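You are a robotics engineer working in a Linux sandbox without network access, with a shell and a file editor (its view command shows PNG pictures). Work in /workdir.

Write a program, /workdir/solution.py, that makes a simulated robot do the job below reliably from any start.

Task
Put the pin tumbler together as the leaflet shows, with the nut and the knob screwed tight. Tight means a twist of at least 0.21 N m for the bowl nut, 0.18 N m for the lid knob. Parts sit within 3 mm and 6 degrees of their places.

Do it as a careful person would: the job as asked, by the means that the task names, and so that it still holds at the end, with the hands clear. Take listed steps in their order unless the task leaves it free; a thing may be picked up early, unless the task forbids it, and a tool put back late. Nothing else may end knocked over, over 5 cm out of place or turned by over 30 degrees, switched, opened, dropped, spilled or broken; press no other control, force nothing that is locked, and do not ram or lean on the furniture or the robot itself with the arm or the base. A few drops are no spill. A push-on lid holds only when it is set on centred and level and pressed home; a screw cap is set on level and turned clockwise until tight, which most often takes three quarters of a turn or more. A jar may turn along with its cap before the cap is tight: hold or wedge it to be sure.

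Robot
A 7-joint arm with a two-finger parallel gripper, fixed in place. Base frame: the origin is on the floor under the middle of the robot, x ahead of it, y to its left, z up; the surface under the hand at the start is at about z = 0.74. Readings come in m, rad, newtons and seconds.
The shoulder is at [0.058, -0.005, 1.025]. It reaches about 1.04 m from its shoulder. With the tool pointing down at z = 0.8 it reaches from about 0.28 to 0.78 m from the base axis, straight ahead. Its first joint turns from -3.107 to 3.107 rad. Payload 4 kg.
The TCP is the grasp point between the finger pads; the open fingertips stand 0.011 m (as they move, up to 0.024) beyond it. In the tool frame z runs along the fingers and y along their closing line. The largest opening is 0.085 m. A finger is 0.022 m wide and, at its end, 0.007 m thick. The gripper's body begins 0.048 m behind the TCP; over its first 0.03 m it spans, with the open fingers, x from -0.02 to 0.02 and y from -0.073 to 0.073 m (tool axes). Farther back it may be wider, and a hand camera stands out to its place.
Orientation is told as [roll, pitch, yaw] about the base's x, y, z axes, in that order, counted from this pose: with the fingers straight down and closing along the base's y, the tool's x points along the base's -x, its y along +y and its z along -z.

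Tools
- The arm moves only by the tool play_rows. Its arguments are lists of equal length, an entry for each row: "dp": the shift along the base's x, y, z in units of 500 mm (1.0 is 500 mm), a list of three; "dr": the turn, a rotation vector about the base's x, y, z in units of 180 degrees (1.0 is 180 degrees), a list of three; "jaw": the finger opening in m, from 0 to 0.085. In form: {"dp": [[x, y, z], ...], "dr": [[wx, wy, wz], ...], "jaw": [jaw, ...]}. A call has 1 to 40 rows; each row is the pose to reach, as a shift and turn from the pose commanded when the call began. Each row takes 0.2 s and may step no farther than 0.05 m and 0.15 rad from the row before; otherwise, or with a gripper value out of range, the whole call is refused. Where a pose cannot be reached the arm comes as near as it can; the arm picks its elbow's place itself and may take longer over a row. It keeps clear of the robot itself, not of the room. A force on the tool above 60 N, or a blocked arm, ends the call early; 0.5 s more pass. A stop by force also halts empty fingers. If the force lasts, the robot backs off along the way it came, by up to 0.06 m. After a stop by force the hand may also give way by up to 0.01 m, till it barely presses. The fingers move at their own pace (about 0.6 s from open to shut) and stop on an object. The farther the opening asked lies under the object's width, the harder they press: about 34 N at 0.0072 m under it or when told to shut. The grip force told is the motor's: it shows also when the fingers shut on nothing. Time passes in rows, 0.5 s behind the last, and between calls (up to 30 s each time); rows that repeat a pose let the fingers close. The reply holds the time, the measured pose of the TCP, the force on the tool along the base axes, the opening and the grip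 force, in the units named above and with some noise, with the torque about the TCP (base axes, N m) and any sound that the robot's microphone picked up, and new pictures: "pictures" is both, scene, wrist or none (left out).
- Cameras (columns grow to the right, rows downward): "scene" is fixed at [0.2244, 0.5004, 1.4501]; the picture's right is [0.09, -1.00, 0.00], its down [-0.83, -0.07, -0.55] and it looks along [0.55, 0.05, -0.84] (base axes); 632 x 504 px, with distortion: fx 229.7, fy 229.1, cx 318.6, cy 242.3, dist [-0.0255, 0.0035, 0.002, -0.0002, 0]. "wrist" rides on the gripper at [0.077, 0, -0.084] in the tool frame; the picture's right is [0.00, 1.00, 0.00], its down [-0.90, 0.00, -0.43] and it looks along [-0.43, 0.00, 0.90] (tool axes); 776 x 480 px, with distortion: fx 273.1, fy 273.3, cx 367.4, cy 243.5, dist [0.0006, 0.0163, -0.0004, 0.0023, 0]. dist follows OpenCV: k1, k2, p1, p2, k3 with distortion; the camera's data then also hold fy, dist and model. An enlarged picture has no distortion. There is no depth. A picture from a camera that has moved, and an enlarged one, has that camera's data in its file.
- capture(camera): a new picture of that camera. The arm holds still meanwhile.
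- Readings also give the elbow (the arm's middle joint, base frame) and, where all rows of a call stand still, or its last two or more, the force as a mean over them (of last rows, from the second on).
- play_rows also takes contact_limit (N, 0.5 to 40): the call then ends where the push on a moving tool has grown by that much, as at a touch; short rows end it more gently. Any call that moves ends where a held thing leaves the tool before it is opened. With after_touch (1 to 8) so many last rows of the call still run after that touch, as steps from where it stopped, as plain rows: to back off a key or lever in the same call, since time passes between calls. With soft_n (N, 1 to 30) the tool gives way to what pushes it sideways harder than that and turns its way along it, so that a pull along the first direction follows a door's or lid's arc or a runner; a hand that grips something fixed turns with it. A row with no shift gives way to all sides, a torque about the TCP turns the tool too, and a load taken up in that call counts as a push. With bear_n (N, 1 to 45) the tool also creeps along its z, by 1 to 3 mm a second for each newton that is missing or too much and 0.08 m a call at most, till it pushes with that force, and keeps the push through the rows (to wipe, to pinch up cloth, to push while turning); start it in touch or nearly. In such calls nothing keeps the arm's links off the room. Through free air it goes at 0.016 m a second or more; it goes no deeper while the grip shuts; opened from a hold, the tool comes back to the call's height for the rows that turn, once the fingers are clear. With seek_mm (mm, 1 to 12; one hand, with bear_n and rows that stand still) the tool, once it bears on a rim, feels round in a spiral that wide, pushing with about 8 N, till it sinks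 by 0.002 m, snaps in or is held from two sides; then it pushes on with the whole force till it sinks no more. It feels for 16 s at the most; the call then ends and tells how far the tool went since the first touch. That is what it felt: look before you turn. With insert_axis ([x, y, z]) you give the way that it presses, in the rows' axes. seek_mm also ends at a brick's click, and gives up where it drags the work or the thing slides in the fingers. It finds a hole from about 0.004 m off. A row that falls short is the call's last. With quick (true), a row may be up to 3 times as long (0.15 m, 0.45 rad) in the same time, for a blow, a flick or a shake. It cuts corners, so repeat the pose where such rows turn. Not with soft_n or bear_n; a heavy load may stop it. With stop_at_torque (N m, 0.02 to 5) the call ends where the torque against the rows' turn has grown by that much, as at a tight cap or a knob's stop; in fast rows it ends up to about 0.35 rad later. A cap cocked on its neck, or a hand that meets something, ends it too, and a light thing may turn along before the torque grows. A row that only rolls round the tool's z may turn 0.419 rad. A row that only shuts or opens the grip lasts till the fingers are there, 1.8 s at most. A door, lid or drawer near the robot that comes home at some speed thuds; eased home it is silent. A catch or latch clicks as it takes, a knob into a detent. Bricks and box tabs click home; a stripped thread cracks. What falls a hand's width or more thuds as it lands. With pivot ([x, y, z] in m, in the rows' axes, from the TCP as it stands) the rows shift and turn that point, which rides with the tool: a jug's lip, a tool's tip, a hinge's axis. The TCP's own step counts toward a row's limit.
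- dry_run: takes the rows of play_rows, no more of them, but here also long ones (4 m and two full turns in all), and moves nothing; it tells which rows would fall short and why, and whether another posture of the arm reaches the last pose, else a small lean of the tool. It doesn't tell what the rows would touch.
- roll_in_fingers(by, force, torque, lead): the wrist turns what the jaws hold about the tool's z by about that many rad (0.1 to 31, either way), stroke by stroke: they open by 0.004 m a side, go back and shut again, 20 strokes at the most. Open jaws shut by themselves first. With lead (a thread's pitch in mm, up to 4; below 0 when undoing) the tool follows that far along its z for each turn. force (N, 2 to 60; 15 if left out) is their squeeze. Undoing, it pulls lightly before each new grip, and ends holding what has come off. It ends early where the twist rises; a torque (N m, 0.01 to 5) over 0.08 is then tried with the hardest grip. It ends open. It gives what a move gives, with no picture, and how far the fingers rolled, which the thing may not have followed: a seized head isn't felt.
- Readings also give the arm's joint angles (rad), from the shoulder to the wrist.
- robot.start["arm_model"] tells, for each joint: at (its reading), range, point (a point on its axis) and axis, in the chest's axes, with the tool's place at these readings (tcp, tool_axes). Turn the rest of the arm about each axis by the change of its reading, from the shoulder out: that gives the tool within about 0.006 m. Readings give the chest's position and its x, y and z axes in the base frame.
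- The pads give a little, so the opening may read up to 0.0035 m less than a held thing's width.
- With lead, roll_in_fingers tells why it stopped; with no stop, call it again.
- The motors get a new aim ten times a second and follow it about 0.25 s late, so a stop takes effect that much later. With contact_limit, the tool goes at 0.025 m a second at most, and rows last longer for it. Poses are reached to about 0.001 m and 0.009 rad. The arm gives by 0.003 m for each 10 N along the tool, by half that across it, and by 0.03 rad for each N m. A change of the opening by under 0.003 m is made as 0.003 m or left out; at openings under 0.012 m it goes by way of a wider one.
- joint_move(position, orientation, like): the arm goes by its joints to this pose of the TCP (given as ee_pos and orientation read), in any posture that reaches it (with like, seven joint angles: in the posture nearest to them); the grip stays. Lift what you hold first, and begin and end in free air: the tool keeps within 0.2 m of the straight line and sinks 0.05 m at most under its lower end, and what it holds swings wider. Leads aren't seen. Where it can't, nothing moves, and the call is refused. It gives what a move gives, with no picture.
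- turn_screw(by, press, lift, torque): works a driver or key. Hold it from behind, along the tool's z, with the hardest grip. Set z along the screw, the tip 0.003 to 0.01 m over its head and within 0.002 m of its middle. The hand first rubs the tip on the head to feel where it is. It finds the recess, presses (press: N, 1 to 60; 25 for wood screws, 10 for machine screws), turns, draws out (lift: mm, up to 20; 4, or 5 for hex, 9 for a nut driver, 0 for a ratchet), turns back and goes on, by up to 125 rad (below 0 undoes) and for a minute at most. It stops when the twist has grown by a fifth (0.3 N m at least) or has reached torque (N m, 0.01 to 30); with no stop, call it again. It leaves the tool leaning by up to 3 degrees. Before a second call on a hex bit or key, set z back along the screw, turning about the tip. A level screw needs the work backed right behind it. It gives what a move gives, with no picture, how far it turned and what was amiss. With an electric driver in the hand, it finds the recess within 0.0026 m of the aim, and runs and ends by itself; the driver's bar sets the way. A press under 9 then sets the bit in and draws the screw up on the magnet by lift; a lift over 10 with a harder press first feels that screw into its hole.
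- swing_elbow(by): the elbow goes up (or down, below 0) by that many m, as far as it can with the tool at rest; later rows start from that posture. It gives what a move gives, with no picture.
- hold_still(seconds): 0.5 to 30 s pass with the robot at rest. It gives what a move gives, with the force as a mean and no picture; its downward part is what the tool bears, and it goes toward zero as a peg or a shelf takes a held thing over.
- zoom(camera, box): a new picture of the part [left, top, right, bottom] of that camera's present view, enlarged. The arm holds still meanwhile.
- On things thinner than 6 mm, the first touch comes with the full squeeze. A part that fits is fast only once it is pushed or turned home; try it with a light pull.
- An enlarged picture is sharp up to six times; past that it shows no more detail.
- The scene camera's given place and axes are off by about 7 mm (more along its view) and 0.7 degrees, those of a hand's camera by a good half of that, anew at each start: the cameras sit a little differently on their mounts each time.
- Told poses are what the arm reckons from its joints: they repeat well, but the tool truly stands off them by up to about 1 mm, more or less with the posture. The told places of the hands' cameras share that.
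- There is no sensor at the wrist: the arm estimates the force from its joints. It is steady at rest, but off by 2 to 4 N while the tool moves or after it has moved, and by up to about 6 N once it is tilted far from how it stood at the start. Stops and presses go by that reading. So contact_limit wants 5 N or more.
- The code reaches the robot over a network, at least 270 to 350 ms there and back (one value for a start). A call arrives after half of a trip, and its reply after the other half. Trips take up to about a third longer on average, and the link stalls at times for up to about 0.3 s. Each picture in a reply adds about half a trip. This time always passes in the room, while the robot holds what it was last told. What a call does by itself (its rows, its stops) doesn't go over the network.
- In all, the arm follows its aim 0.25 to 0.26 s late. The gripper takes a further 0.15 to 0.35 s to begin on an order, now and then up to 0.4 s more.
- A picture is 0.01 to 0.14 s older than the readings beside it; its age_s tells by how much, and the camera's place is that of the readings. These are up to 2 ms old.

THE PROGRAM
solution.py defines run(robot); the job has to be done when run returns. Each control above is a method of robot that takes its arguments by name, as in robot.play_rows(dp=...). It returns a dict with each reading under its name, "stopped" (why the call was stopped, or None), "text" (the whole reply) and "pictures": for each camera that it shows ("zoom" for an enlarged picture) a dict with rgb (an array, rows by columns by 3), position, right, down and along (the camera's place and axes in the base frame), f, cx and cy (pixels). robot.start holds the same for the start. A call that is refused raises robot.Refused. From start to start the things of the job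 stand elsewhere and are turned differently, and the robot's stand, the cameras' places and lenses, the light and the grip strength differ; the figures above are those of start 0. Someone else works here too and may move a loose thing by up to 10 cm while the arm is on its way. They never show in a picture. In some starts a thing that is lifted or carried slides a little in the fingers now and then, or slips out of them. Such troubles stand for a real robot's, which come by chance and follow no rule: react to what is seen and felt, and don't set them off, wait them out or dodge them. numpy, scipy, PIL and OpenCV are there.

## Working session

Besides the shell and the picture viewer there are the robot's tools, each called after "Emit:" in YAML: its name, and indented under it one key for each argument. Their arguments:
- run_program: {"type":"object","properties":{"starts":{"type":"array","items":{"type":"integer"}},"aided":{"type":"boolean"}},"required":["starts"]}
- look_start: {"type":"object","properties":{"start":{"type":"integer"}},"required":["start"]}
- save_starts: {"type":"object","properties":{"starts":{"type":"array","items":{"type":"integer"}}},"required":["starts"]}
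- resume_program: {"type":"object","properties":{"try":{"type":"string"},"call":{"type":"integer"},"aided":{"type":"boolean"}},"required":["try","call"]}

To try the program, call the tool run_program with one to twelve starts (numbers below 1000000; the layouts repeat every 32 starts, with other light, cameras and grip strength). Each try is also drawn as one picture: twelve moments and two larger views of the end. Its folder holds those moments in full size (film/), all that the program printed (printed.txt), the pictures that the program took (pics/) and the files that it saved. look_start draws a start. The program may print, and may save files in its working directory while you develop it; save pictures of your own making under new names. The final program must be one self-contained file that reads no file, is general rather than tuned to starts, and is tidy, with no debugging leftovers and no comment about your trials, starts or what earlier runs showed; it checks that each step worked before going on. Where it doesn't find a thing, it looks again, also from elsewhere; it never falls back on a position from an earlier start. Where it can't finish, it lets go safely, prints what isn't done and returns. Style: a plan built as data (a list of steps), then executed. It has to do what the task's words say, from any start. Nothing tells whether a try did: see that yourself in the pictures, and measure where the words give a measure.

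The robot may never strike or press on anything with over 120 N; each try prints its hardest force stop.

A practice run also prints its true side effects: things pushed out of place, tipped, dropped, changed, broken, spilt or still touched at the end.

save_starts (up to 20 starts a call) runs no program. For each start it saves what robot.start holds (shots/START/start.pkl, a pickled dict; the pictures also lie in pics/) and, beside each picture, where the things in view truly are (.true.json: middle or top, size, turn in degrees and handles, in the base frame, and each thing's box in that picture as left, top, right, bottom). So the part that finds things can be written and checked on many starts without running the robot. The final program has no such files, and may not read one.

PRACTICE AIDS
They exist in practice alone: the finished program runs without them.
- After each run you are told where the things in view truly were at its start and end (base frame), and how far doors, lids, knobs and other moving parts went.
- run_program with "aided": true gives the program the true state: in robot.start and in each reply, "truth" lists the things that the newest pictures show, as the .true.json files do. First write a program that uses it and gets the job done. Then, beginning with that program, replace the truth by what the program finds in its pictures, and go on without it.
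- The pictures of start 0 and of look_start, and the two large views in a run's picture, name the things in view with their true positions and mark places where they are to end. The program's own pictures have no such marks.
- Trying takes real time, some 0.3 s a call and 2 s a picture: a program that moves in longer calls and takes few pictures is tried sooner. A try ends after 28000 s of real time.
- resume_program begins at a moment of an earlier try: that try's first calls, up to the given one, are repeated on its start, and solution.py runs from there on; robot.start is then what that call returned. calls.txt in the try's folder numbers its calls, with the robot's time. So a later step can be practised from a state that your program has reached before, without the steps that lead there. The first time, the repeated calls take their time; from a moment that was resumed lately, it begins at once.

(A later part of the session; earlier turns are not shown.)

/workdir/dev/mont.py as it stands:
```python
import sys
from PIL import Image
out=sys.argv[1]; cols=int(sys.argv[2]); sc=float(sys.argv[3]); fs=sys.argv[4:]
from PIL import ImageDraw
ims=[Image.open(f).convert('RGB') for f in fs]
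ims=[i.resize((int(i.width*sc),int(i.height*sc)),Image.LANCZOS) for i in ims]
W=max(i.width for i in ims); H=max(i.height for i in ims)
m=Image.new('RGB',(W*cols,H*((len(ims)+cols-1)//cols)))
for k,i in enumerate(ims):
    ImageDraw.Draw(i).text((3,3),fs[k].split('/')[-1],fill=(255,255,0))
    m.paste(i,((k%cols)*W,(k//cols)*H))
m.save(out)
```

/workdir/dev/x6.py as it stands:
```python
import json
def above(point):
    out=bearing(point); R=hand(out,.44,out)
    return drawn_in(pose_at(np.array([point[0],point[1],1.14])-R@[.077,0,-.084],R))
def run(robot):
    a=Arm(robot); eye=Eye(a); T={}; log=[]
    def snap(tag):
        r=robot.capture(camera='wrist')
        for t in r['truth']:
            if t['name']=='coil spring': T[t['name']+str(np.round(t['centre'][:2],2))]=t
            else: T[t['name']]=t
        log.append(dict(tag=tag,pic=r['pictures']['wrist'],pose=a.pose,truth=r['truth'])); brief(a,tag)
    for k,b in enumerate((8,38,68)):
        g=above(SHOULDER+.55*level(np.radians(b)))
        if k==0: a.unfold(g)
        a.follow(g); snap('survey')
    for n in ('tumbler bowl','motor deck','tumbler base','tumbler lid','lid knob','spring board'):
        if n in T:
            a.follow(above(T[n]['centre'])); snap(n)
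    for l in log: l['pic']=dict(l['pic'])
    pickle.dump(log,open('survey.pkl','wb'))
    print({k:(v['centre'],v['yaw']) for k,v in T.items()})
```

Emit:
run_program:
  starts: [1,2,3,4,5,6]
  aided: true

```text
start 1: the program ran to its end; ended at 34 s after 19 calls; force stops 0; side effects: none; picture: runs/010_start1/film.png
truly, at the start (base frame, m): coil spring middle [0.458, 0.219, 0.767], turned -49.0 degrees; coil spring middle [0.484, 0.188, 0.767], turned -49.0 degrees; coil spring middle [0.511, 0.158, 0.767], turned -49.0 degrees; coil spring middle [0.537, 0.128, 0.767], turned -49.0 degrees; motor deck middle [0.238, 0.517, 0.815], turned -24.0 degrees; tumbler bowl middle [0.316, 0.743, 0.782], turned -131.0 degrees; thick washer middle [0.566, 0.094, 0.756], turned -49.0 degrees; tumbler lid middle [0.689, 0.359, 0.751], turned -62.0 degrees; bowl nut middle [0.609, 0.045, 0.753], turned -49.0 degrees; lid knob middle [0.593, 0.183, 0.75], turned -115.0 degrees; spring board middle [0.54, 0.124, 0.749], turned -49.0 degrees
truly, at the end (base frame, m): coil spring middle [0.458, 0.219, 0.767], turned -49.0 degrees; coil spring middle [0.484, 0.188, 0.767], turned -49.0 degrees; coil spring middle [0.511, 0.158, 0.767], turned -49.0 degrees; coil spring middle [0.537, 0.128, 0.767], turned -49.0 degrees; motor deck middle [0.238, 0.517, 0.815], turned -24.0 degrees; tumbler bowl middle [0.316, 0.743, 0.782], turned -131.0 degrees; thick washer middle [0.566, 0.094, 0.756], turned -49.0 degrees; tumbler lid middle [0.689, 0.359, 0.751], turned -62.0 degrees; bowl nut middle [0.609, 0.045, 0.753], turned -49.0 degrees; lid knob middle [0.593, 0.183, 0.75], turned -115.0 degrees; spring board middle [0.54, 0.124, 0.749],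 turned -49.0 degrees; tumbler base middle [0.474, 0.446, 0.771], turned -45.0 degrees
survey t 9.9 p [0.5716, 0.071, 1.031] o [-0.002, 0.441, -3.0] F [0.8, -3.9, -1.7] T [0.6, 0.05, 0.17] open 0.0851 0.1 q7 -0.188 stop None
survey t 13.1 p [0.4665, 0.3181, 1.031] o [-0.001, 0.435, -2.477] F [1.5, -4.1, -0.5] T [0.63, 0.1, 0.38] open 0.0851 0.0 q7 -0.286 stop None
survey t 16.2 p [0.2534, 0.4788, 1.0314] o [0.003, 0.44, -1.951] F [-0.8, -4.7, -0.4] T [0.69, -0.25, 0.16] open 0.0851 0.0 q7 -0.38 stop None
tumbler bowl t 19.2 p [0.3052, 0.7102, 1.0303] o [-0.003, 0.435, -1.906] F [-0.3, -5.4, -2.2] T [0.89, -0.15, 0.1] open 0.0851 0.0 q7 -0.243 stop None
motor deck t 22.1 p [0.227, 0.4846, 1.032] o [0.0, 0.443, -1.897] F [-0.2, -2.6, 0.4] T [0.43, 0.1, 0.07] open 0.0851 0.0 q7 -0.375 stop None
tumbler base t 25.1 p [0.4512, 0.421, 1.0314] o [0.0, 0.442, -2.318] F [-0.8, -2.1, 0.1] T [0.24, 0.06, 0.12] open 0.0851 0.1 q7 -0.358 stop None
tumbler lid t 28.0 p [0.6594, 0.3417, 1.0306] o [-0.005, 0.443, -2.625] F [-2.3, -1.7, -2.0] T [0.26, -0.18, -0.04] open 0.0851 0.1 q7 -0.264 stop None
lid knob t 30.8 p [0.561, 0.1719, 1.0311] o [0.0, 0.445, -2.812] F [3.1, -3.1, -2.5] T [0.56, 0.33, 0.14] open 0.0851 0.1 q7 -0.26 stop None
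spring board t 33.0 p [0.507, 0.1159, 1.032] o [-0.004, 0.44, -2.888] F [1.6, -0.9, -1.7] T [0.26, 0.17, 0.14] open 0.0851 0.1 q7 -0.136 stop None
{'coil spring[0.46 0.22]': ([0.458, 0.219, 0.767], -49.0), 'coil spring[0.48 0.19]': ([0.484, 0.188, 0.767], -49.0), 'coil spring[0.51 0.16]': ([0.511, 0.158, 0.767], -49.0), 'coil spring[0.54 0.13]': ([0.537, 0.128, 0.767], -49.0), 'motor deck': ([0.238, 0.517, 0.815], -24.0), 'tumbler bowl': ([0.316, 0.743, 0.782], -131.0), 'thick washer': ([0.566, 0.094, 0.756], -49.0), 'tumbler lid': ([0.689, 0.359, 0.751], -62.0), 'bowl nut': ([0.609, 0.045, 0.753], -49.0), 'lid knob': ([0.593, 0.183, 0.75], -115.0), 'spring board': ([0.54, 0.124, 0.749], -49.0), 'tumbler base': ([0.474, 0.446, 0.771], -45.0), 'leaflet': ([0.695, 0.669, 0.873], -45.0)}

start 2: the program ran to its end; ended at 34 s after 19 calls; force stops 0; side effects: none; picture: runs/010_start2/film.png
truly, at the start (base frame, m): coil spring middle [0.41, 0.18, 0.767], turned -42.0 degrees; coil spring middle [0.44, 0.153, 0.767], turned -42.0 degrees; coil spring middle [0.47, 0.127, 0.767], turned -42.0 degrees; coil spring middle [0.5, 0.1, 0.767], turned -42.0 degrees; motor deck middle [0.203, 0.481, 0.815], turned -155.0 degrees; tumbler bowl middle [0.303, 0.705, 0.782], turned 124.0 degrees; thick washer middle [0.534, 0.07, 0.756], turned -42.0 degrees; tumbler lid middle [0.687, 0.217, 0.751], turned -175.0 degrees; bowl nut middle [0.582, 0.027, 0.753], turned -42.0 degrees; lid knob middle [0.827, 0.065, 0.75], turned -79.0 degrees; spring board middle [0.504, 0.097, 0.749], turned -42.0 degrees
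truly, at the end (base frame, m): coil spring middle [0.41, 0.18, 0.767], turned -42.0 degrees; coil spring middle [0.44, 0.153, 0.767], turned -42.0 degrees; coil spring middle [0.47, 0.127, 0.767], turned -42.0 degrees; coil spring middle [0.5, 0.1, 0.767], turned -42.0 degrees; motor deck middle [0.203, 0.481, 0.815], turned -155.0 degrees; tumbler bowl middle [0.303, 0.705, 0.782], turned 124.0 degrees; thick washer middle [0.534, 0.07, 0.756], turned -42.0 degrees; tumbler lid middle [0.687, 0.217, 0.751], turned -175.0 degrees; bowl nut middle [0.582, 0.027, 0.753], turned -42.0 degrees; lid knob middle [0.827, 0.065, 0.75], turned -79.0 degrees; spring board middle [0.504, 0.097, 0.749], turned -42.0 degrees; tumbler base middle [0.474, 0.375, 0.771], turned -45.0 degrees
survey t 10.1 p [0.5707, 0.0727, 1.0309] o [-0.007, 0.44, -3.001] F [-0.6, 0.4, -0.6] T [-0.2, -0.18, -0.05] open 0.0853 0.0 q7 -0.185 stop None
survey t 13.2 p [0.4665, 0.3186, 1.0312] o [0.003, 0.44, -2.478] F [1.0, -1.3, -1.1] T [0.23, 0.03, 0.07] open 0.0853 0.0 q7 -0.298 stop None
survey t 16.2 p [0.253, 0.4782, 1.0311] o [-0.007, 0.436, -1.958] F [1.7, 1.0, 1.2] T [-0.11, 0.47, -0.13] open 0.0853 0.1 q7 -0.358 stop None
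tumbler bowl t 18.9 p [0.2919, 0.6727, 1.0306] o [-0.002, 0.433, -1.902] F [-0.4, 0.1, -0.3] T [-0.06, -0.09, -0.11] open 0.0853 0.1 q7 -0.309 stop None
motor deck t 21.7 p [0.194, 0.4487, 1.0312] o [0.004, 0.447, -1.855] F [0.3, 1.6, 0.1] T [-0.32, 0.01, -0.15] open 0.0853 0.1 q7 -0.298 stop None
tumbler base t 24.8 p [0.4497, 0.3521, 1.0315] o [-0.006, 0.44, -2.405] F [0.2, 0.2, -0.7] T [0.05, -0.02, -0.21] open 0.0853 0.0 q7 -0.295 stop None
tumbler lid t 27.9 p [0.6551, 0.2056, 1.0312] o [-0.004, 0.441, -2.812] F [-0.2, 0.4, 0.0] T [0.09, 0.01, -0.06] open 0.0853 0.1 q7 -0.271 stop None
lid knob t 30.6 p [0.7934, 0.0623, 1.0315] o [-0.004, 0.436, -3.059] F [-0.7, 0.5, -0.1] T [-0.14, -0.21, -0.13] open 0.0853 0.0 q7 -0.169 stop None
spring board t 33.9 p [0.4707, 0.09, 1.0314] o [0.007, 0.445, -2.922] F [0.6, 0.9, 0.7] T [-0.25, 0.09, -0.1] open 0.0853 0.1 q7 -0.026 stop None
{'coil spring[0.41 0.18]': ([0.41, 0.18, 0.767], -42.0), 'coil spring[0.44 0.15]': ([0.44, 0.153, 0.767], -42.0), 'coil spring[0.47 0.13]': ([0.47, 0.127, 0.767], -42.0), 'coil spring[0.5 0.1]': ([0.5, 0.1, 0.767], -42.0), 'motor deck': ([0.203, 0.481, 0.815], -155.0), 'tumbler bowl': ([0.303, 0.705, 0.782], 124.0), 'thick washer': ([0.534, 0.07, 0.756], -42.0), 'tumbler lid': ([0.687, 0.217, 0.751], -175.0), 'bowl nut': ([0.582, 0.027, 0.753], -42.0), 'lid knob': ([0.827, 0.065, 0.75], -79.0), 'spring board': ([0.504, 0.097, 0.749], -42.0), 'tumbler base': ([0.474, 0.375, 0.771], -45.0), 'leaflet': ([0.7, 0.572, 0.873], -48.0), 'scrap tray': ([0.983, -0.077, 0.755], -42.0)}

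start 3: the program ran to its end; ended at 33 s after 19 calls; force stops 0; side effects: none; picture: runs/010_start3/film.png
truly, at the start (base frame, m): coil spring middle [0.402, 0.229, 0.767], turned -44.0 degrees; coil spring middle [0.431, 0.201, 0.767], turned -44.0 degrees; coil spring middle [0.459, 0.174, 0.767], turned -44.0 degrees; coil spring middle [0.488, 0.146, 0.767], turned -44.0 degrees; motor deck middle [0.155, 0.52, 0.815], turned 36.0 degrees; tumbler bowl middle [0.347, 0.784, 0.782], turned -40.0 degrees; thick washer middle [0.52, 0.114, 0.756], turned -44.0 degrees; tumbler lid middle [0.642, 0.248, 0.751], turned 16.0 degrees; bowl nut middle [0.567, 0.069, 0.753], turned -44.0 degrees; lid knob middle [0.769, 0.094, 0.75], turned -85.0 degrees; tumbler base middle [0.438, 0.41, 0.771], turned -45.0 degrees
truly, at the end (base frame, m): coil spring middle [0.402, 0.229, 0.767], turned -44.0 degrees; coil spring middle [0.431, 0.201, 0.767], turned -44.0 degrees; coil spring middle [0.459, 0.174, 0.767], turned -44.0 degrees; coil spring middle [0.488, 0.146, 0.767], turned -44.0 degrees; motor deck middle [0.155, 0.52, 0.815], turned 36.0 degrees; tumbler bowl middle [0.347, 0.784, 0.782], turned -40.0 degrees; thick washer middle [0.52, 0.114, 0.756], turned -44.0 degrees; tumbler lid middle [0.642, 0.248, 0.751], turned 16.0 degrees; bowl nut middle [0.567, 0.069, 0.753], turned -44.0 degrees; lid knob middle [0.769, 0.094, 0.75], turned -85.0 degrees; spring board middle [0.491, 0.142, 0.749], turned -44.0 degrees; tumbler base middle [0.438, 0.41, 0.771], turned -45.0 degrees
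survey t 7.4 p [0.5709, 0.0716, 1.0309] o [-0.002, 0.442, -3.007] F [-0.8, 0.6, -0.3] T [-0.16, 0.07, 0.08] open 0.0851 0.2 q7 -0.204 stop None
survey t 10.5 p [0.4667, 0.3182, 1.0316] o [0.007, 0.44, -2.475] F [-1.5, 0.1, 0.1] T [0.1, -0.21, -0.07] open 0.0851 0.1 q7 -0.304 stop None
survey t 13.7 p [0.2533, 0.4788, 1.0316] o [0.0, 0.436, -1.962] F [-0.4, -0.8, -0.8] T [0.38, -0.06, -0.07] open 0.0851 0.1 q7 -0.379 stop None
tumbler bowl t 17.0 p [0.3355, 0.7519, 1.0308] o [0.0, 0.438, -1.922] F [-1.1, -1.6, -1.1] T [0.33, -0.25, 0.11] open 0.0851 0.1 q7 -0.091 stop None
motor deck t 20.5 p [0.1489, 0.4864, 1.0316] o [0.004, 0.445, -1.754] F [-0.7, -1.6, -0.6] T [0.53, 0.08, -0.04] open 0.0851 0.1 q7 -0.391 stop None
tumbler base t 23.7 p [0.4155, 0.3846, 1.0311] o [-0.004, 0.436, -2.316] F [-1.0, -1.3, 0.5] T [0.19, 0.05, 0.06] open 0.0851 0.1 q7 -0.323 stop None
tumbler lid t 26.6 p [0.6113, 0.2344, 1.0309] o [-0.002, 0.442, -2.738] F [-1.0, -0.4, 0.2] T [0.02, 0.04, 0.21] open 0.0851 0.1 q7 -0.279 stop None
lid knob t 29.4 p [0.7357, 0.0904, 1.0311] o [0.0, 0.436, -3.01] F [-1.9, -1.0, -0.2] T [0.17, -0.13, -0.02] open 0.0851 0.1 q7 -0.227 stop None
spring board t 32.6 p [0.4585, 0.1317, 1.0315] o [0.006, 0.444, -2.821] F [-1.8, -0.4, -0.4] T [0.3, -0.14, -0.12] open 0.0851 0.1 q7 -0.028 stop None
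{'coil spring[0.4  0.23]': ([0.402, 0.229, 0.767], -44.0), 'coil spring[0.43 0.2 ]': ([0.431, 0.201, 0.767], -44.0), 'coil spring[0.46 0.17]': ([0.459, 0.174, 0.767], -44.0), 'coil spring[0.49 0.15]': ([0.488, 0.146, 0.767], -44.0), 'motor deck': ([0.155, 0.52, 0.815], 36.0), 'tumbler bowl': ([0.347, 0.784, 0.782], -40.0), 'thick washer': ([0.52, 0.114, 0.756], -44.0), 'tumbler lid': ([0.642, 0.248, 0.751], 16.0), 'bowl nut': ([0.567, 0.069, 0.753], -44.0), 'lid knob': ([0.769, 0.094, 0.75], -85.0), 'spring board': ([0.491, 0.142, 0.749], -44.0), 'tumbler base': ([0.438, 0.41, 0.771], -45.0), 'leaflet': ([0.672, 0.582, 0.873], -49.0), 'scrap tray': ([0.948, -0.042, 0.755], -42.0)}

start 4: the program ran to its end; ended at 35 s after 19 calls; force stops 0; side effects: none; picture: runs/010_start4/film.png
truly, at the start (base frame, m): coil spring middle [0.516, 0.124, 0.767], turned -38.0 degrees; coil spring middle [0.548, 0.099, 0.767], turned -38.0 degrees; coil spring middle [0.58, 0.075, 0.767], turned -38.0 degrees; coil spring middle [0.611, 0.05, 0.767], turned -38.0 degrees; motor deck middle [0.312, 0.406, 0.815], turned -132.0 degrees; tumbler bowl middle [0.374, 0.675, 0.782], turned 2.0 degrees; thick washer middle [0.647, 0.023, 0.756], turned -38.0 degrees; tumbler lid middle [0.717, 0.179, 0.751], turned -53.0 degrees; bowl nut middle [0.698, -0.017, 0.753], turned -38.0 degrees; lid knob middle [0.849, 0.084, 0.75], turned -178.0 degrees; spring board middle [0.615, 0.047, 0.749], turned -38.0 degrees
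truly, at the end (base frame, m): coil spring middle [0.516, 0.124, 0.767], turned -38.0 degrees; coil spring middle [0.548, 0.099, 0.767], turned -38.0 degrees; coil spring middle [0.58, 0.075, 0.767], turned -38.0 degrees; coil spring middle [0.611, 0.05, 0.767], turned -38.0 degrees; motor deck middle [0.312, 0.406, 0.815], turned -132.0 degrees; tumbler bowl middle [0.374, 0.675, 0.782], turned 2.0 degrees; thick washer middle [0.647, 0.023, 0.756], turned -38.0 degrees; tumbler lid middle [0.717, 0.179, 0.751], turned -53.0 degrees; bowl nut middle [0.698, -0.017, 0.753], turned -38.0 degrees; lid knob middle [0.849, 0.084, 0.75], turned -178.0 degrees; spring board middle [0.615, 0.047, 0.749], turned -38.0 degrees; tumbler base middle [0.544, 0.375, 0.771], turned -45.0 degrees
survey t 9.6 p [0.5707, 0.0718, 1.0315] o [0.007, 0.444, -3.0] F [-0.2, -1.0, 2.1] T [0.07, 0.03, 0.16] open 0.0852 0.1 q7 -0.206 stop None
survey t 13.1 p [0.4671, 0.3179, 1.0303] o [0.0, 0.44, -2.48] F [0.8, -1.6, -0.3] T [0.17, 0.11, 0.31] open 0.0852 0.0 q7 -0.298 stop None
survey t 16.3 p [0.2536, 0.4789, 1.0307] o [0.003, 0.437, -1.955] F [1.3, -1.6, -0.1] T [0.27, 0.18, 0.2] open 0.0852 0.1 q7 -0.387 stop None
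tumbler bowl t 19.4 p [0.3598, 0.6445, 1.0308] o [0.0, 0.442, -2.003] F [0.1, -2.5, -0.5] T [0.25, -0.25, 0.15] open 0.0852 0.1 q7 -0.305 stop None
motor deck t 22.7 p [0.2938, 0.3771, 1.0317] o [0.003, 0.444, -2.121] F [2.3, -0.9, 1.7] T [0.15, 0.12, 0.22] open 0.0852 0.0 q7 -0.168 stop None
tumbler base t 25.8 p [0.518, 0.3545, 1.0305] o [0.0, 0.44, -2.487] F [1.9, -1.6, 0.8] T [0.11, 0.08, 0.38] open 0.0852 0.2 q7 -0.326 stop None
tumbler lid t 28.8 p [0.6845, 0.1703, 1.031] o [-0.004, 0.438, -2.876] F [1.2, -0.6, 1.2] T [-0.09, -0.08, 0.22] open 0.0852 0.1 q7 -0.258 stop None
lid knob t 31.5 p [0.8149, 0.0805, 1.0309] o [0.002, 0.438, -3.03] F [0.9, -1.2, 1.7] T [0.09, 0.03, 0.15] open 0.0852 0.1 q7 -0.141 stop None
spring board t 34.5 p [0.5806, 0.0436, 1.0315] o [0.0, 0.444, -3.062] F [0.9, -0.8, 1.1] T [-0.07, -0.11, 0.25] open 0.0852 0.0 q7 -0.216 stop None
{'coil spring[0.52 0.12]': ([0.516, 0.124, 0.767], -38.0), 'coil spring[0.55 0.1 ]': ([0.548, 0.099, 0.767], -38.0), 'coil spring[0.58 0.08]': ([0.58, 0.075, 0.767], -38.0), 'coil spring[0.61 0.05]': ([0.611, 0.05, 0.767], -38.0), 'motor deck': ([0.312, 0.406, 0.815], -132.0), 'tumbler bowl': ([0.374, 0.675, 0.782], 2.0), 'thick washer': ([0.647, 0.023, 0.756], -38.0), 'tumbler lid': ([0.717, 0.179, 0.751], -53.0), 'bowl nut': ([0.698, -0.017, 0.753], -38.0), 'lid knob': ([0.849, 0.084, 0.75], -178.0), 'spring board': ([0.615, 0.047, 0.749], -38.0), 'tumbler base': ([0.544, 0.375, 0.771], -45.0), 'leaflet': ([0.743, 0.521, 0.873], -40.0), 'scrap tray': ([1.054, -0.077, 0.755], -42.0)}

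start 5: the program ran to its end; ended at 36 s after 19 calls; force stops 0; side effects: none; picture: runs/010_start5/film.png
truly, at the start (base frame, m): coil spring middle [0.452, 0.276, 0.767], turned -53.0 degrees; coil spring middle [0.476, 0.244, 0.767], turned -53.0 degrees; coil spring middle [0.5, 0.213, 0.767], turned -53.0 degrees; coil spring middle [0.525, 0.181, 0.767], turned -53.0 degrees; motor deck middle [0.259, 0.48, 0.815], turned 170.0 degrees; tumbler bowl middle [0.398, 0.766, 0.782], turned -4.0 degrees; thick washer middle [0.552, 0.145, 0.756], turned -53.0 degrees; tumbler lid middle [0.697, 0.274, 0.751], turned -125.0 degrees; bowl nut middle [0.591, 0.093, 0.753], turned -53.0 degrees; lid knob middle [0.718, 0.09, 0.75], turned 72.0 degrees; spring board middle [0.528, 0.177, 0.749], turned -53.0 degrees; tumbler base middle [0.509, 0.41, 0.771], turned -45.0 degrees
truly, at the end (base frame, m): coil spring middle [0.452, 0.276, 0.767], turned -53.0 degrees; coil spring middle [0.476, 0.244, 0.767], turned -53.0 degrees; coil spring middle [0.5, 0.213, 0.767], turned -53.0 degrees; coil spring middle [0.525, 0.181, 0.767], turned -53.0 degrees; motor deck middle [0.259, 0.48, 0.815], turned 170.0 degrees; tumbler bowl middle [0.398, 0.766, 0.782], turned -4.0 degrees; thick washer middle [0.552, 0.145, 0.756], turned -53.0 degrees; tumbler lid middle [0.697, 0.274, 0.751], turned -125.0 degrees; bowl nut middle [0.591, 0.093, 0.753], turned -53.0 degrees; lid knob middle [0.718, 0.09, 0.75], turned 72.0 degrees; spring board middle [0.528, 0.177, 0.749], turned -53.0 degrees; tumbler base middle [0.509, 0.41, 0.771], turned -45.0 degrees
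survey t 9.8 p [0.5707, 0.0712, 1.0308] o [-0.005, 0.443, -3.004] F [-0.5, -1.2, -0.3] T [0.1, -0.13, 0.13] open 0.0851 0.0 q7 -0.185 stop None
survey t 13.1 p [0.4669, 0.3177, 1.0319] o [-0.004, 0.442, -2.479] F [-0.9, -0.3, -0.9] T [0.1, -0.3, 0.01] open 0.0851 0.1 q7 -0.284 stop None
survey t 16.4 p [0.2526, 0.4782, 1.0308] o [0.004, 0.436, -1.953] F [-0.2, 0.0, 0.5] T [-0.15, -0.21, 0.14] open 0.0851 0.0 q7 -0.384 stop None
tumbler bowl t 19.8 p [0.3837, 0.7326, 1.0302] o [0.002, 0.441, -1.984] F [0.7, -0.3, -0.2] T [-0.06, 0.0, 0.03] open 0.0851 0.1 q7 -0.093 stop None
motor deck t 23.3 p [0.2459, 0.4482, 1.0317] o [-0.003, 0.442, -1.971] F [0.0, 2.3, 0.2] T [-0.31, 0.1, 0.0] open 0.0851 0.0 q7 -0.342 stop None
tumbler base t 26.3 p [0.4843, 0.3876, 1.0315] o [0.0, 0.438, -2.398] F [-1.4, 0.8, -2.0] T [-0.2, -0.38, -0.09] open 0.0851 0.0 q7 -0.342 stop None
tumbler lid t 29.5 p [0.6664, 0.2598, 1.0309] o [0.0, 0.442, -2.733] F [-0.8, 0.7, -0.4] T [-0.19, -0.18, 0.08] open 0.0851 0.1 q7 -0.269 stop None
lid knob t 32.3 p [0.6843, 0.0853, 1.0316] o [-0.007, 0.442, -3.009] F [-0.3, 0.8, -1.1] T [-0.21, -0.03, 0.03] open 0.0851 0.0 q7 -0.253 stop None
spring board t 35.3 p [0.4956, 0.1644, 1.031] o [0.0, 0.441, -2.782] F [0.1, -0.7, -1.5] T [0.18, -0.2, 0.17] open 0.0851 0.1 q7 -0.183 stop None
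{'coil spring[0.45 0.28]': ([0.452, 0.276, 0.767], -53.0), 'coil spring[0.48 0.24]': ([0.476, 0.244, 0.767], -53.0), 'coil spring[0.5  0.21]': ([0.5, 0.213, 0.767], -53.0), 'coil spring[0.52 0.18]': ([0.525, 0.181, 0.767], -53.0), 'motor deck': ([0.259, 0.48, 0.815], 170.0), 'tumbler bowl': ([0.398, 0.766, 0.782], -4.0), 'thick washer': ([0.552, 0.145, 0.756], -53.0), 'tumbler lid': ([0.697, 0.274, 0.751], -125.0), 'bowl nut': ([0.591, 0.093, 0.753], -53.0), 'lid knob': ([0.718, 0.09, 0.75], 72.0), 'spring board': ([0.528, 0.177, 0.749], -53.0), 'tumbler base': ([0.509, 0.41, 0.771], -45.0), 'leaflet': ([0.802, 0.552, 0.873], -39.0)}

start 6: the program ran to its end; ended at 34 s after 19 calls; force stops 0; side effects: none; picture: runs/010_start6/film.png
truly, at the start (base frame, m): coil spring middle [0.527, 0.202, 0.767], turned -46.0 degrees; coil spring middle [0.555, 0.174, 0.767], turned -46.0 degrees; coil spring middle [0.583, 0.145, 0.767], turned -46.0 degrees; coil spring middle [0.611, 0.117, 0.767], turned -46.0 degrees; motor deck middle [0.26, 0.462, 0.815], turned -115.0 degrees; tumbler bowl middle [0.388, 0.626, 0.782], turned -42.0 degrees; thick washer middle [0.643, 0.084, 0.756], turned -46.0 degrees; tumbler lid middle [0.734, 0.32, 0.751], turned 138.0 degrees; bowl nut middle [0.688, 0.038, 0.753], turned -46.0 degrees; lid knob middle [0.876, 0.18, 0.75], turned 107.0 degrees; tumbler base middle [0.544, 0.446, 0.771], turned -45.0 degrees
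truly, at the end (base frame, m): coil spring middle [0.527, 0.202, 0.767], turned -46.0 degrees; coil spring middle [0.555, 0.174, 0.767], turned -46.0 degrees; coil spring middle [0.583, 0.145, 0.767], turned -46.0 degrees; coil spring middle [0.611, 0.117, 0.767], turned -46.0 degrees; motor deck middle [0.26, 0.462, 0.815], turned -115.0 degrees; tumbler bowl middle [0.388, 0.626, 0.782], turned -42.0 degrees; thick washer middle [0.643, 0.084, 0.756], turned -46.0 degrees; tumbler lid middle [0.734, 0.32, 0.751], turned 138.0 degrees; bowl nut middle [0.688, 0.038, 0.753], turned -46.0 degrees; lid knob middle [0.876, 0.18, 0.75], turned 107.0 degrees; spring board middle [0.615, 0.113, 0.749], turned -46.0 degrees; tumbler base middle [0.544, 0.446, 0.771], turned -45.0 degrees
survey t 8.8 p [0.5711, 0.0719, 1.0313] o [0.001, 0.438, -3.003] F [0.1, 1.0, 0.7] T [-0.33, -0.18, -0.09] open 0.0851 0.1 q7 -0.194 stop None
survey t 12.0 p [0.4668, 0.3177, 1.0316] o [-0.004, 0.44, -2.478] F [-0.8, 2.2, 0.4] T [-0.38, -0.26, -0.24] open 0.0851 0.0 q7 -0.274 stop None
survey t 15.1 p [0.253, 0.4791, 1.031] o [0.002, 0.438, -1.953] F [-0.2, 1.8, -1.2] T [-0.16, -0.17, -0.18] open 0.0851 0.0 q7 -0.374 stop None
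tumbler bowl t 17.8 p [0.3724, 0.5955, 1.0311] o [0.0, 0.443, -2.051] F [-1.1, 2.7, -1.9] T [-0.37, -0.29, -0.21] open 0.0851 0.0 q7 -0.339 stop None
motor deck t 20.5 p [0.2467, 0.4309, 1.0317] o [-0.002, 0.443, -1.986] F [-1.4, 2.5, -0.7] T [-0.37, -0.16, -0.29] open 0.0851 0.0 q7 -0.291 stop None
tumbler base t 23.7 p [0.5197, 0.4234, 1.0308] o [0.004, 0.44, -2.391] F [-2.2, 3.3, -0.3] T [-0.58, -0.42, -0.23] open 0.0851 0.0 q7 -0.326 stop None
tumbler lid t 26.8 p [0.7034, 0.3044, 1.0315] o [0.002, 0.442, -2.695] F [-1.5, 2.4, 1.0] T [-0.45, -0.22, -0.15] open 0.0851 0.0 q7 -0.239 stop None
lid knob t 29.7 p [0.8418, 0.1727, 1.0305] o [-0.005, 0.443, -2.925] F [-1.0, 1.3, 0.3] T [-0.29, -0.33, -0.21] open 0.0851 0.0 q7 -0.072 stop None
spring board t 33.1 p [0.5813, 0.1059, 1.0311] o [0.0, 0.44, -2.943] F [-0.5, 1.1, 0.9] T [-0.29, -0.12, -0.15] open 0.0851 0.0 q7 -0.271 stop None
{'coil spring[0.53 0.2 ]': ([0.527, 0.202, 0.767], -46.0), 'coil spring[0.56 0.17]': ([0.555, 0.174, 0.767], -46.0), 'coil spring[0.58 0.14]': ([0.583, 0.145, 0.767], -46.0), 'coil spring[0.61 0.12]': ([0.611, 0.117, 0.767], -46.0), 'motor deck': ([0.26, 0.462, 0.815], -115.0), 'tumbler bowl': ([0.388, 0.626, 0.782], -42.0), 'thick washer': ([0.643, 0.084, 0.756], -46.0), 'tumbler lid': ([0.734, 0.32, 0.751], 138.0), 'bowl nut': ([0.688, 0.038, 0.753], -46.0), 'lid knob': ([0.876, 0.18, 0.75], 107.0), 'spring board': ([0.615, 0.113, 0.749], -46.0), 'tumbler base': ([0.544, 0.446, 0.771], -45.0), 'leaflet': ([0.744, 0.698, 0.873], -46.0), 'scrap tray': ([1.054, -0.007, 0.755], -42.0)}
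```

```bash
cd /workdir; ls runs; ls -la --time-style=full-iso runs/*/printed.txt; nproc
```

```text
002_start1
003_start0
004_start0
005_start0
006_start0
007_start0
008_start0
009_start0
010_start1
010_start2
010_start3
010_start4
010_start5
010_start6
-rw-r--r-- 1 agent agent 1861 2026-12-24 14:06:52.940461263 +0000 runs/002_start1/printed.txt
-rw-r--r-- 1 agent agent 3001 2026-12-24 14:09:43.634589900 +0000 runs/003_start0/printed.txt
-rw-r--r-- 1 agent agent 6719 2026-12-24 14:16:09.644487877 +0000 runs/004_start0/printed.txt
-rw-r--r-- 1 agent agent 8050 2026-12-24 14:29:09.457155618 +0000 runs/005_start0/printed.txt
-rw-r--r-- 1 agent agent 4924 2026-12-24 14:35:09.536542371 +0000 runs/006_start0/printed.txt
-rw-r--r-- 1 agent agent 4944 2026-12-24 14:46:38.048575286 +0000 runs/007_start0/printed.txt
-rw-r--r-- 1 agent agent 4935 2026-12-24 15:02:17.712620208 +0000 runs/008_start0/printed.txt
-rw-r--r-- 1 agent agent 4003 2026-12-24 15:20:39.064672859 +0000 runs/009_start0/printed.txt
-rw-r--r-- 1 agent agent 1951 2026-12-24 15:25:02.700685463 +0000 runs/010_start1/printed.txt
-rw-r--r-- 1 agent agent 2007 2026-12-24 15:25:32.668686895 +0000 runs/010_start2/printed.txt
-rw-r--r-- 1 agent agent 2013 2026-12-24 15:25:02.068685433 +0000 runs/010_start3/printed.txt
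-rw-r--r-- 1 agent agent 1993 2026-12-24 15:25:03.704685511 +0000 runs/010_start4/printed.txt
-rw-r--r-- 1 agent agent 1959 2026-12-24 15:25:28.296686686 +0000 runs/010_start5/printed.txt
-rw-r--r-- 1 agent agent 2023 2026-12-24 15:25:03.745048899 +0000 runs/010_start6/printed.txt
2
```

```bash
cd /workdir; sed -i 's/; brief(a,tag)$//; s/^    print({k:(v\[.centre.\].*$//' dev/x6.py; cat src/[1-4]*.py dev/xc.py dev/x6.py > solution.py; tail -8 solution.py; ls runs/010_start1 runs/010_start1/pics; python dev/mont.py pics/a.png 3 0.8 runs/010_start1/pics/*wrist.png
```

```text
        if k==0: a.unfold(g)
        a.follow(g); snap('survey')
    for n in ('tumbler bowl','motor deck','tumbler base','tumbler lid','lid knob','spring board'):
        if n in T:
            a.follow(above(T[n]['centre'])); snap(n)
    for l in log: l['pic']=dict(l['pic'])
    pickle.dump(log,open('survey.pkl','wb'))

runs/010_start1:
calls.txt
film
film.png
pics
printed.txt
solution.py
survey.pkl

runs/010_start1/pics:
000_scene.json
000_scene.png
000_wrist.json
000_wrist.png
004_wrist.json
004_wrist.png
006_wrist.json
006_wrist.png
009_wrist.json
009_wrist.png
011_wrist.json
011_wrist.png
014_wrist.json
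014_wrist.png
016_wrist.json
016_wrist.png
019_wrist.json
019_wrist.png
021_wrist.json
021_wrist.png
023_wrist.json
023_wrist.png
```

Emit:
run_program:
  starts: [7,8,9,10,11,12,13,14,15]
  aided: true

```text
start 7: the program ran to its end; ended at 33 s after 19 calls; force stops 0; side effects: none; picture: runs/011_start7/film.png
truly, at the start (base frame, m): coil spring middle [0.545, 0.131, 0.767], turned -51.0 degrees; coil spring middle [0.57, 0.1, 0.767], turned -51.0 degrees; coil spring middle [0.595, 0.069, 0.767], turned -51.0 degrees; coil spring middle [0.621, 0.038, 0.767], turned -51.0 degrees; motor deck middle [0.315, 0.401, 0.815], turned -135.0 degrees; tumbler bowl middle [0.443, 0.555, 0.782], turned -45.0 degrees; thick washer middle [0.649, 0.003, 0.756], turned -51.0 degrees; tumbler lid middle [0.789, 0.188, 0.751], turned -162.0 degrees; bowl nut middle [0.69, -0.047, 0.753], turned -51.0 degrees; lid knob middle [0.917, 0.056, 0.75], turned 162.0 degrees; tumbler base middle [0.58, 0.339, 0.771], turned -45.0 degrees
truly, at the end (base frame, m): coil spring middle [0.545, 0.131, 0.767], turned -51.0 degrees; coil spring middle [0.57, 0.1, 0.767], turned -51.0 degrees; coil spring middle [0.595, 0.069, 0.767], turned -51.0 degrees; coil spring middle [0.621, 0.038, 0.767], turned -51.0 degrees; motor deck middle [0.315, 0.401, 0.815], turned -135.0 degrees; tumbler bowl middle [0.443, 0.555, 0.782], turned -45.0 degrees; thick washer middle [0.649, 0.003, 0.756], turned -51.0 degrees; tumbler lid middle [0.789, 0.188, 0.751], turned -162.0 degrees; bowl nut middle [0.69, -0.047, 0.753], turned -51.0 degrees; lid knob middle [0.917, 0.056, 0.75], turned 162.0 degrees; spring board middle [0.624, 0.034, 0.749], turned -51.0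 degrees; tumbler base middle [0.58, 0.339, 0.771], turned -45.0 degrees

start 8: the program ran to its end; ended at 35 s after 19 calls; force stops 0; side effects: none; picture: runs/011_start8/film.png
truly, at the start (base frame, m): coil spring middle [0.496, 0.258, 0.767], turned -41.0 degrees; coil spring middle [0.525, 0.231, 0.767], turned -41.0 degrees; coil spring middle [0.555, 0.205, 0.767], turned -41.0 degrees; coil spring middle [0.585, 0.178, 0.767], turned -41.0 degrees; motor deck middle [0.283, 0.46, 0.815], turned -134.0 degrees; tumbler bowl middle [0.436, 0.635, 0.782], turned 39.0 degrees; thick washer middle [0.619, 0.149, 0.756], turned -41.0 degrees; tumbler lid middle [0.777, 0.292, 0.751], turned -57.0 degrees; bowl nut middle [0.668, 0.105, 0.753], turned -41.0 degrees; lid knob middle [0.871, 0.102, 0.75], turned -152.0 degrees
truly, at the end (base frame, m): coil spring middle [0.496, 0.258, 0.767], turned -41.0 degrees; coil spring middle [0.525, 0.231, 0.767], turned -41.0 degrees; coil spring middle [0.555, 0.205, 0.767], turned -41.0 degrees; coil spring middle [0.585, 0.178, 0.767], turned -41.0 degrees; motor deck middle [0.283, 0.46, 0.815], turned -134.0 degrees; tumbler bowl middle [0.436, 0.635, 0.782], turned 39.0 degrees; thick washer middle [0.619, 0.149, 0.756], turned -41.0 degrees; tumbler lid middle [0.777, 0.292, 0.751], turned -57.0 degrees; bowl nut middle [0.668, 0.105, 0.753], turned -41.0 degrees; lid knob middle [0.871, 0.102, 0.75], turned -152.0 degrees; spring board middle [0.589, 0.175, 0.749], turned -41.0 degrees; tumbler base middle [0.58, 0.41, 0.771], turned -45.0 degrees

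start 9: the program ran to its end; ended at 35 s after 19 calls; force stops 0; side effects: none; picture: runs/011_start9/film.png
truly, at the start (base frame, m): coil spring middle [0.533, 0.175, 0.767], turned -43.0 degrees; coil spring middle [0.562, 0.148, 0.767], turned -43.0 degrees; coil spring middle [0.591, 0.121, 0.767], turned -43.0 degrees; coil spring middle [0.62, 0.093, 0.767], turned -43.0 degrees; motor deck middle [0.334, 0.429, 0.815], turned 131.0 degrees; tumbler bowl middle [0.39, 0.67, 0.782], turned -119.0 degrees; thick washer middle [0.653, 0.063, 0.756], turned -43.0 degrees; tumbler lid middle [0.824, 0.282, 0.751], turned -101.0 degrees; bowl nut middle [0.7, 0.018, 0.753], turned -43.0 degrees; lid knob middle [0.803, 0.016, 0.75], turned -159.0 degrees; tumbler base middle [0.58, 0.41, 0.771], turned -45.0 degrees; spring board middle [0.624, 0.09, 0.749], turned -43.0 degrees
truly, at the end (base frame, m): coil spring middle [0.533, 0.175, 0.767], turned -43.0 degrees; coil spring middle [0.562, 0.148, 0.767], turned -43.0 degrees; coil spring middle [0.591, 0.121, 0.767], turned -43.0 degrees; coil spring middle [0.62, 0.093, 0.767], turned -43.0 degrees; motor deck middle [0.334, 0.429, 0.815], turned 131.0 degrees; tumbler bowl middle [0.39, 0.67, 0.782], turned -119.0 degrees; thick washer middle [0.653, 0.063, 0.756], turned -43.0 degrees; tumbler lid middle [0.824, 0.282, 0.751], turned -101.0 degrees; bowl nut middle [0.7, 0.018, 0.753], turned -43.0 degrees; lid knob middle [0.803, 0.016, 0.75], turned -159.0 degrees; spring board middle [0.624, 0.09, 0.749], turned -43.0 degrees; tumbler base middle [0.58, 0.41, 0.771], turned -45.0 degrees

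start 10: the program ran to its end; ended at 34 s after 19 calls; force stops 0; side effects: none; picture: runs/011_start10/film.png
truly, at the start (base frame, m): coil spring middle [0.476, 0.166, 0.767], turned -43.0 degrees; coil spring middle [0.505, 0.139, 0.767], turned -43.0 degrees; coil spring middle [0.535, 0.112, 0.767], turned -43.0 degrees; coil spring middle [0.564, 0.085, 0.767], turned -43.0 degrees; motor deck middle [0.219, 0.401, 0.815], turned -11.0 degrees; tumbler bowl middle [0.327, 0.59, 0.782], turned -47.0 degrees; thick washer middle [0.597, 0.054, 0.756], turned -43.0 degrees; tumbler lid middle [0.693, 0.205, 0.751], turned -53.0 degrees; bowl nut middle [0.645, 0.01, 0.753], turned -43.0 degrees; lid knob middle [0.807, 0.025, 0.75], turned 37.0 degrees; spring board middle [0.568, 0.081, 0.749], turned -43.0 degrees
truly, at the end (base frame, m): coil spring middle [0.476, 0.166, 0.767], turned -43.0 degrees; coil spring middle [0.505, 0.139, 0.767], turned -43.0 degrees; coil spring middle [0.535, 0.112, 0.767], turned -43.0 degrees; coil spring middle [0.564, 0.085, 0.767], turned -43.0 degrees; motor deck middle [0.219, 0.401, 0.815], turned -11.0 degrees; tumbler bowl middle [0.327, 0.59, 0.782], turned -47.0 degrees; thick washer middle [0.597, 0.054, 0.756], turned -43.0 degrees; tumbler lid middle [0.693, 0.205, 0.751], turned -53.0 degrees; bowl nut middle [0.645, 0.01, 0.753], turned -43.0 degrees; lid knob middle [0.807, 0.025, 0.75], turned 37.0 degrees; spring board middle [0.568, 0.081, 0.749], turned -43.0 degrees; tumbler base middle [0.509, 0.34, 0.771], turned -45.0 degrees

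start 11: the program ran to its end; ended at 36 s after 19 calls; force stops 0; side effects: none; picture: runs/011_start11/film.png
truly, at the start (base frame, m): coil spring middle [0.495, 0.091, 0.767], turned -47.0 degrees; coil spring middle [0.523, 0.062, 0.767], turned -47.0 degrees; coil spring middle [0.55, 0.033, 0.767], turned -47.0 degrees; coil spring middle [0.577, 0.004, 0.767], turned -47.0 degrees; motor deck middle [0.278, 0.374, 0.815], turned -47.0 degrees; tumbler bowl middle [0.315, 0.633, 0.782], turned -37.0 degrees; thick washer middle [0.608, -0.029, 0.756], turned -47.0 degrees; tumbler lid middle [0.657, 0.176, 0.751], turned 124.0 degrees; bowl nut middle [0.653, -0.077, 0.753], turned -47.0 degrees; lid knob middle [0.733, -0.024, 0.75], turned -20.0 degrees; tumbler base middle [0.509, 0.339, 0.771], turned -45.0 degrees
truly, at the end (base frame, m): coil spring middle [0.495, 0.091, 0.767], turned -47.0 degrees; coil spring middle [0.523, 0.062, 0.767], turned -47.0 degrees; coil spring middle [0.55, 0.033, 0.767], turned -47.0 degrees; coil spring middle [0.577, 0.004, 0.767], turned -47.0 degrees; motor deck middle [0.278, 0.374, 0.815], turned -47.0 degrees; tumbler bowl middle [0.315, 0.633, 0.782], turned -37.0 degrees; thick washer middle [0.608, -0.029, 0.756], turned -47.0 degrees; tumbler lid middle [0.657, 0.176, 0.751], turned 124.0 degrees; bowl nut middle [0.653, -0.077, 0.753], turned -47.0 degrees; lid knob middle [0.733, -0.024, 0.75], turned -20.0 degrees; spring board middle [0.581, 0.0, 0.749], turned -47.0 degrees; tumbler base middle [0.509, 0.339, 0.771], turned -45.0 degrees

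start 12: the program ran to its end; ended at 34 s after 19 calls; force stops 0; side effects: none; picture: runs/011_start12/film.png
truly, at the start (base frame, m): coil spring middle [0.52, 0.239, 0.767], turned -39.0 degrees; coil spring middle [0.551, 0.213, 0.767], turned -39.0 degrees; coil spring middle [0.582, 0.188, 0.767], turned -39.0 degrees; coil spring middle [0.613, 0.163, 0.767], turned -39.0 degrees; motor deck middle [0.311, 0.469, 0.815], turned 121.0 degrees; tumbler bowl middle [0.486, 0.62, 0.782], turned -86.0 degrees; thick washer middle [0.648, 0.135, 0.756], turned -39.0 degrees; tumbler lid middle [0.833, 0.276, 0.751], turned -52.0 degrees; bowl nut middle [0.699, 0.094, 0.753], turned -39.0 degrees; lid knob middle [0.843, 0.069, 0.75], turned 0.0 degrees; tumbler base middle [0.615, 0.375, 0.771], turned -45.0 degrees; spring board middle [0.617, 0.16, 0.749], turned -39.0 degrees
truly, at the end (base frame, m): coil spring middle [0.52, 0.239, 0.767], turned -39.0 degrees; coil spring middle [0.551, 0.213, 0.767], turned -39.0 degrees; coil spring middle [0.582, 0.188, 0.767], turned -39.0 degrees; coil spring middle [0.613, 0.163, 0.767], turned -39.0 degrees; motor deck middle [0.311, 0.469, 0.815], turned 121.0 degrees; tumbler bowl middle [0.486, 0.62, 0.782], turned -86.0 degrees; thick washer middle [0.648, 0.135, 0.756], turned -39.0 degrees; tumbler lid middle [0.833, 0.276, 0.751], turned -52.0 degrees; bowl nut middle [0.699, 0.094, 0.753], turned -39.0 degrees; lid knob middle [0.843, 0.069, 0.75], turned 0.0 degrees; spring board middle [0.617, 0.16, 0.749], turned -39.0 degrees; tumbler base middle [0.615, 0.375, 0.771], turned -45.0 degrees

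start 13: the program ran to its end; ended at 36 s after 19 calls; force stops 0; side effects: none; picture: runs/011_start13/film.png
truly, at the start (base frame, m): coil spring middle [0.534, 0.204, 0.767], turned -44.0 degrees; coil spring middle [0.563, 0.176, 0.767], turned -44.0 degrees; coil spring middle [0.592, 0.149, 0.767], turned -44.0 degrees; coil spring middle [0.621, 0.121, 0.767], turned -44.0 degrees; motor deck middle [0.327, 0.496, 0.815], turned 179.0 degrees; tumbler bowl middle [0.524, 0.796, 0.782], turned 64.0 degrees; thick washer middle [0.653, 0.09, 0.756], turned -44.0 degrees; tumbler lid middle [0.749, 0.263, 0.751], turned -11.0 degrees; bowl nut middle [0.7, 0.045, 0.753], turned -44.0 degrees; lid knob middle [0.824, 0.082, 0.75], turned -52.0 degrees; spring board middle [0.624, 0.118, 0.749], turned -44.0 degrees; tumbler base middle [0.58, 0.41, 0.771], turned -45.0 degrees
truly, at the end (base frame, m): coil spring middle [0.534, 0.204, 0.767], turned -44.0 degrees; coil spring middle [0.563, 0.176, 0.767], turned -44.0 degrees; coil spring middle [0.592, 0.149, 0.767], turned -44.0 degrees; coil spring middle [0.621, 0.121, 0.767], turned -44.0 degrees; motor deck middle [0.327, 0.496, 0.815], turned 179.0 degrees; tumbler bowl middle [0.524, 0.796, 0.782], turned 64.0 degrees; thick washer middle [0.653, 0.09, 0.756], turned -44.0 degrees; tumbler lid middle [0.749, 0.263, 0.751], turned -11.0 degrees; bowl nut middle [0.7, 0.045, 0.753], turned -44.0 degrees; lid knob middle [0.824, 0.082, 0.75], turned -52.0 degrees; spring board middle [0.624, 0.118, 0.749], turned -44.0 degrees; tumbler base middle [0.58, 0.41, 0.771], turned -45.0 degrees

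start 14: the program ran to its end; ended at 31 s after 19 calls; force stops 0; side effects: none; picture: runs/011_start14/film.png
truly, at the start (base frame, m): coil spring middle [0.57, 0.127, 0.767], turned -41.0 degrees; coil spring middle [0.6, 0.101, 0.767], turned -41.0 degrees; coil spring middle [0.63, 0.074, 0.767], turned -41.0 degrees; coil spring middle [0.66, 0.048, 0.767], turned -41.0 degrees; motor deck middle [0.285, 0.401, 0.815], turned -5.0 degrees; tumbler bowl middle [0.457, 0.573, 0.782], turned -134.0 degrees; thick washer middle [0.694, 0.018, 0.756], turned -41.0 degrees; tumbler lid middle [0.743, 0.218, 0.751], turned -47.0 degrees; bowl nut middle [0.743, -0.025, 0.753], turned -41.0 degrees; lid knob middle [0.876, 0.119, 0.75], turned -141.0 degrees
truly, at the end (base frame, m): coil spring middle [0.57, 0.127, 0.767], turned -41.0 degrees; coil spring middle [0.6, 0.101, 0.767], turned -41.0 degrees; coil spring middle [0.63, 0.074, 0.767], turned -41.0 degrees; coil spring middle [0.66, 0.048, 0.767], turned -41.0 degrees; motor deck middle [0.285, 0.401, 0.815], turned -5.0 degrees; tumbler bowl middle [0.457, 0.573, 0.782], turned -134.0 degrees; thick washer middle [0.694, 0.018, 0.756], turned -41.0 degrees; tumbler lid middle [0.743, 0.218, 0.751], turned -47.0 degrees; bowl nut middle [0.743, -0.025, 0.753], turned -41.0 degrees; lid knob middle [0.876, 0.119, 0.75], turned -141.0 degrees; spring board middle [0.664, 0.045, 0.749], turned -41.0 degrees; tumbler base middle [0.58, 0.34, 0.771], turned -45.0 degrees

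start 15: the program ran to its end; ended at 33 s after 19 calls; force stops 0; side effects: none; picture: runs/011_start15/film.png
truly, at the start (base frame, m): coil spring middle [0.371, 0.222, 0.767], turned -42.0 degrees; coil spring middle [0.401, 0.195, 0.767], turned -42.0 degrees; coil spring middle [0.43, 0.169, 0.767], turned -42.0 degrees; coil spring middle [0.46, 0.142, 0.767], turned -42.0 degrees; motor deck middle [0.193, 0.415, 0.815], turned -132.0 degrees; tumbler bowl middle [0.341, 0.562, 0.782], turned -37.0 degrees; thick washer middle [0.494, 0.112, 0.756], turned -42.0 degrees; tumbler lid middle [0.608, 0.231, 0.751], turned 135.0 degrees; bowl nut middle [0.542, 0.068, 0.753], turned -42.0 degrees; lid knob middle [0.711, 0.091, 0.75], turned -142.0 degrees; spring board middle [0.464, 0.138, 0.749], turned -42.0 degrees; tumbler base middle [0.474, 0.375, 0.771], turned -45.0 degrees
truly, at the end (base frame, m): coil spring middle [0.371, 0.222, 0.767], turned -42.0 degrees; coil spring middle [0.401, 0.195, 0.767], turned -42.0 degrees; coil spring middle [0.43, 0.169, 0.767], turned -42.0 degrees; coil spring middle [0.46, 0.142, 0.767], turned -42.0 degrees; motor deck middle [0.193, 0.415, 0.815], turned -132.0 degrees; tumbler bowl middle [0.341, 0.562, 0.782], turned -37.0 degrees; thick washer middle [0.494, 0.112, 0.756], turned -42.0 degrees; tumbler lid middle [0.608, 0.231, 0.751], turned 135.0 degrees; bowl nut middle [0.542, 0.068, 0.753], turned -42.0 degrees; lid knob middle [0.711, 0.091, 0.75], turned -142.0 degrees; spring board middle [0.464, 0.138, 0.749], turned -42.0 degrees; tumbler base middle [0.474, 0.375, 0.771], turned -45.0 degrees
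```

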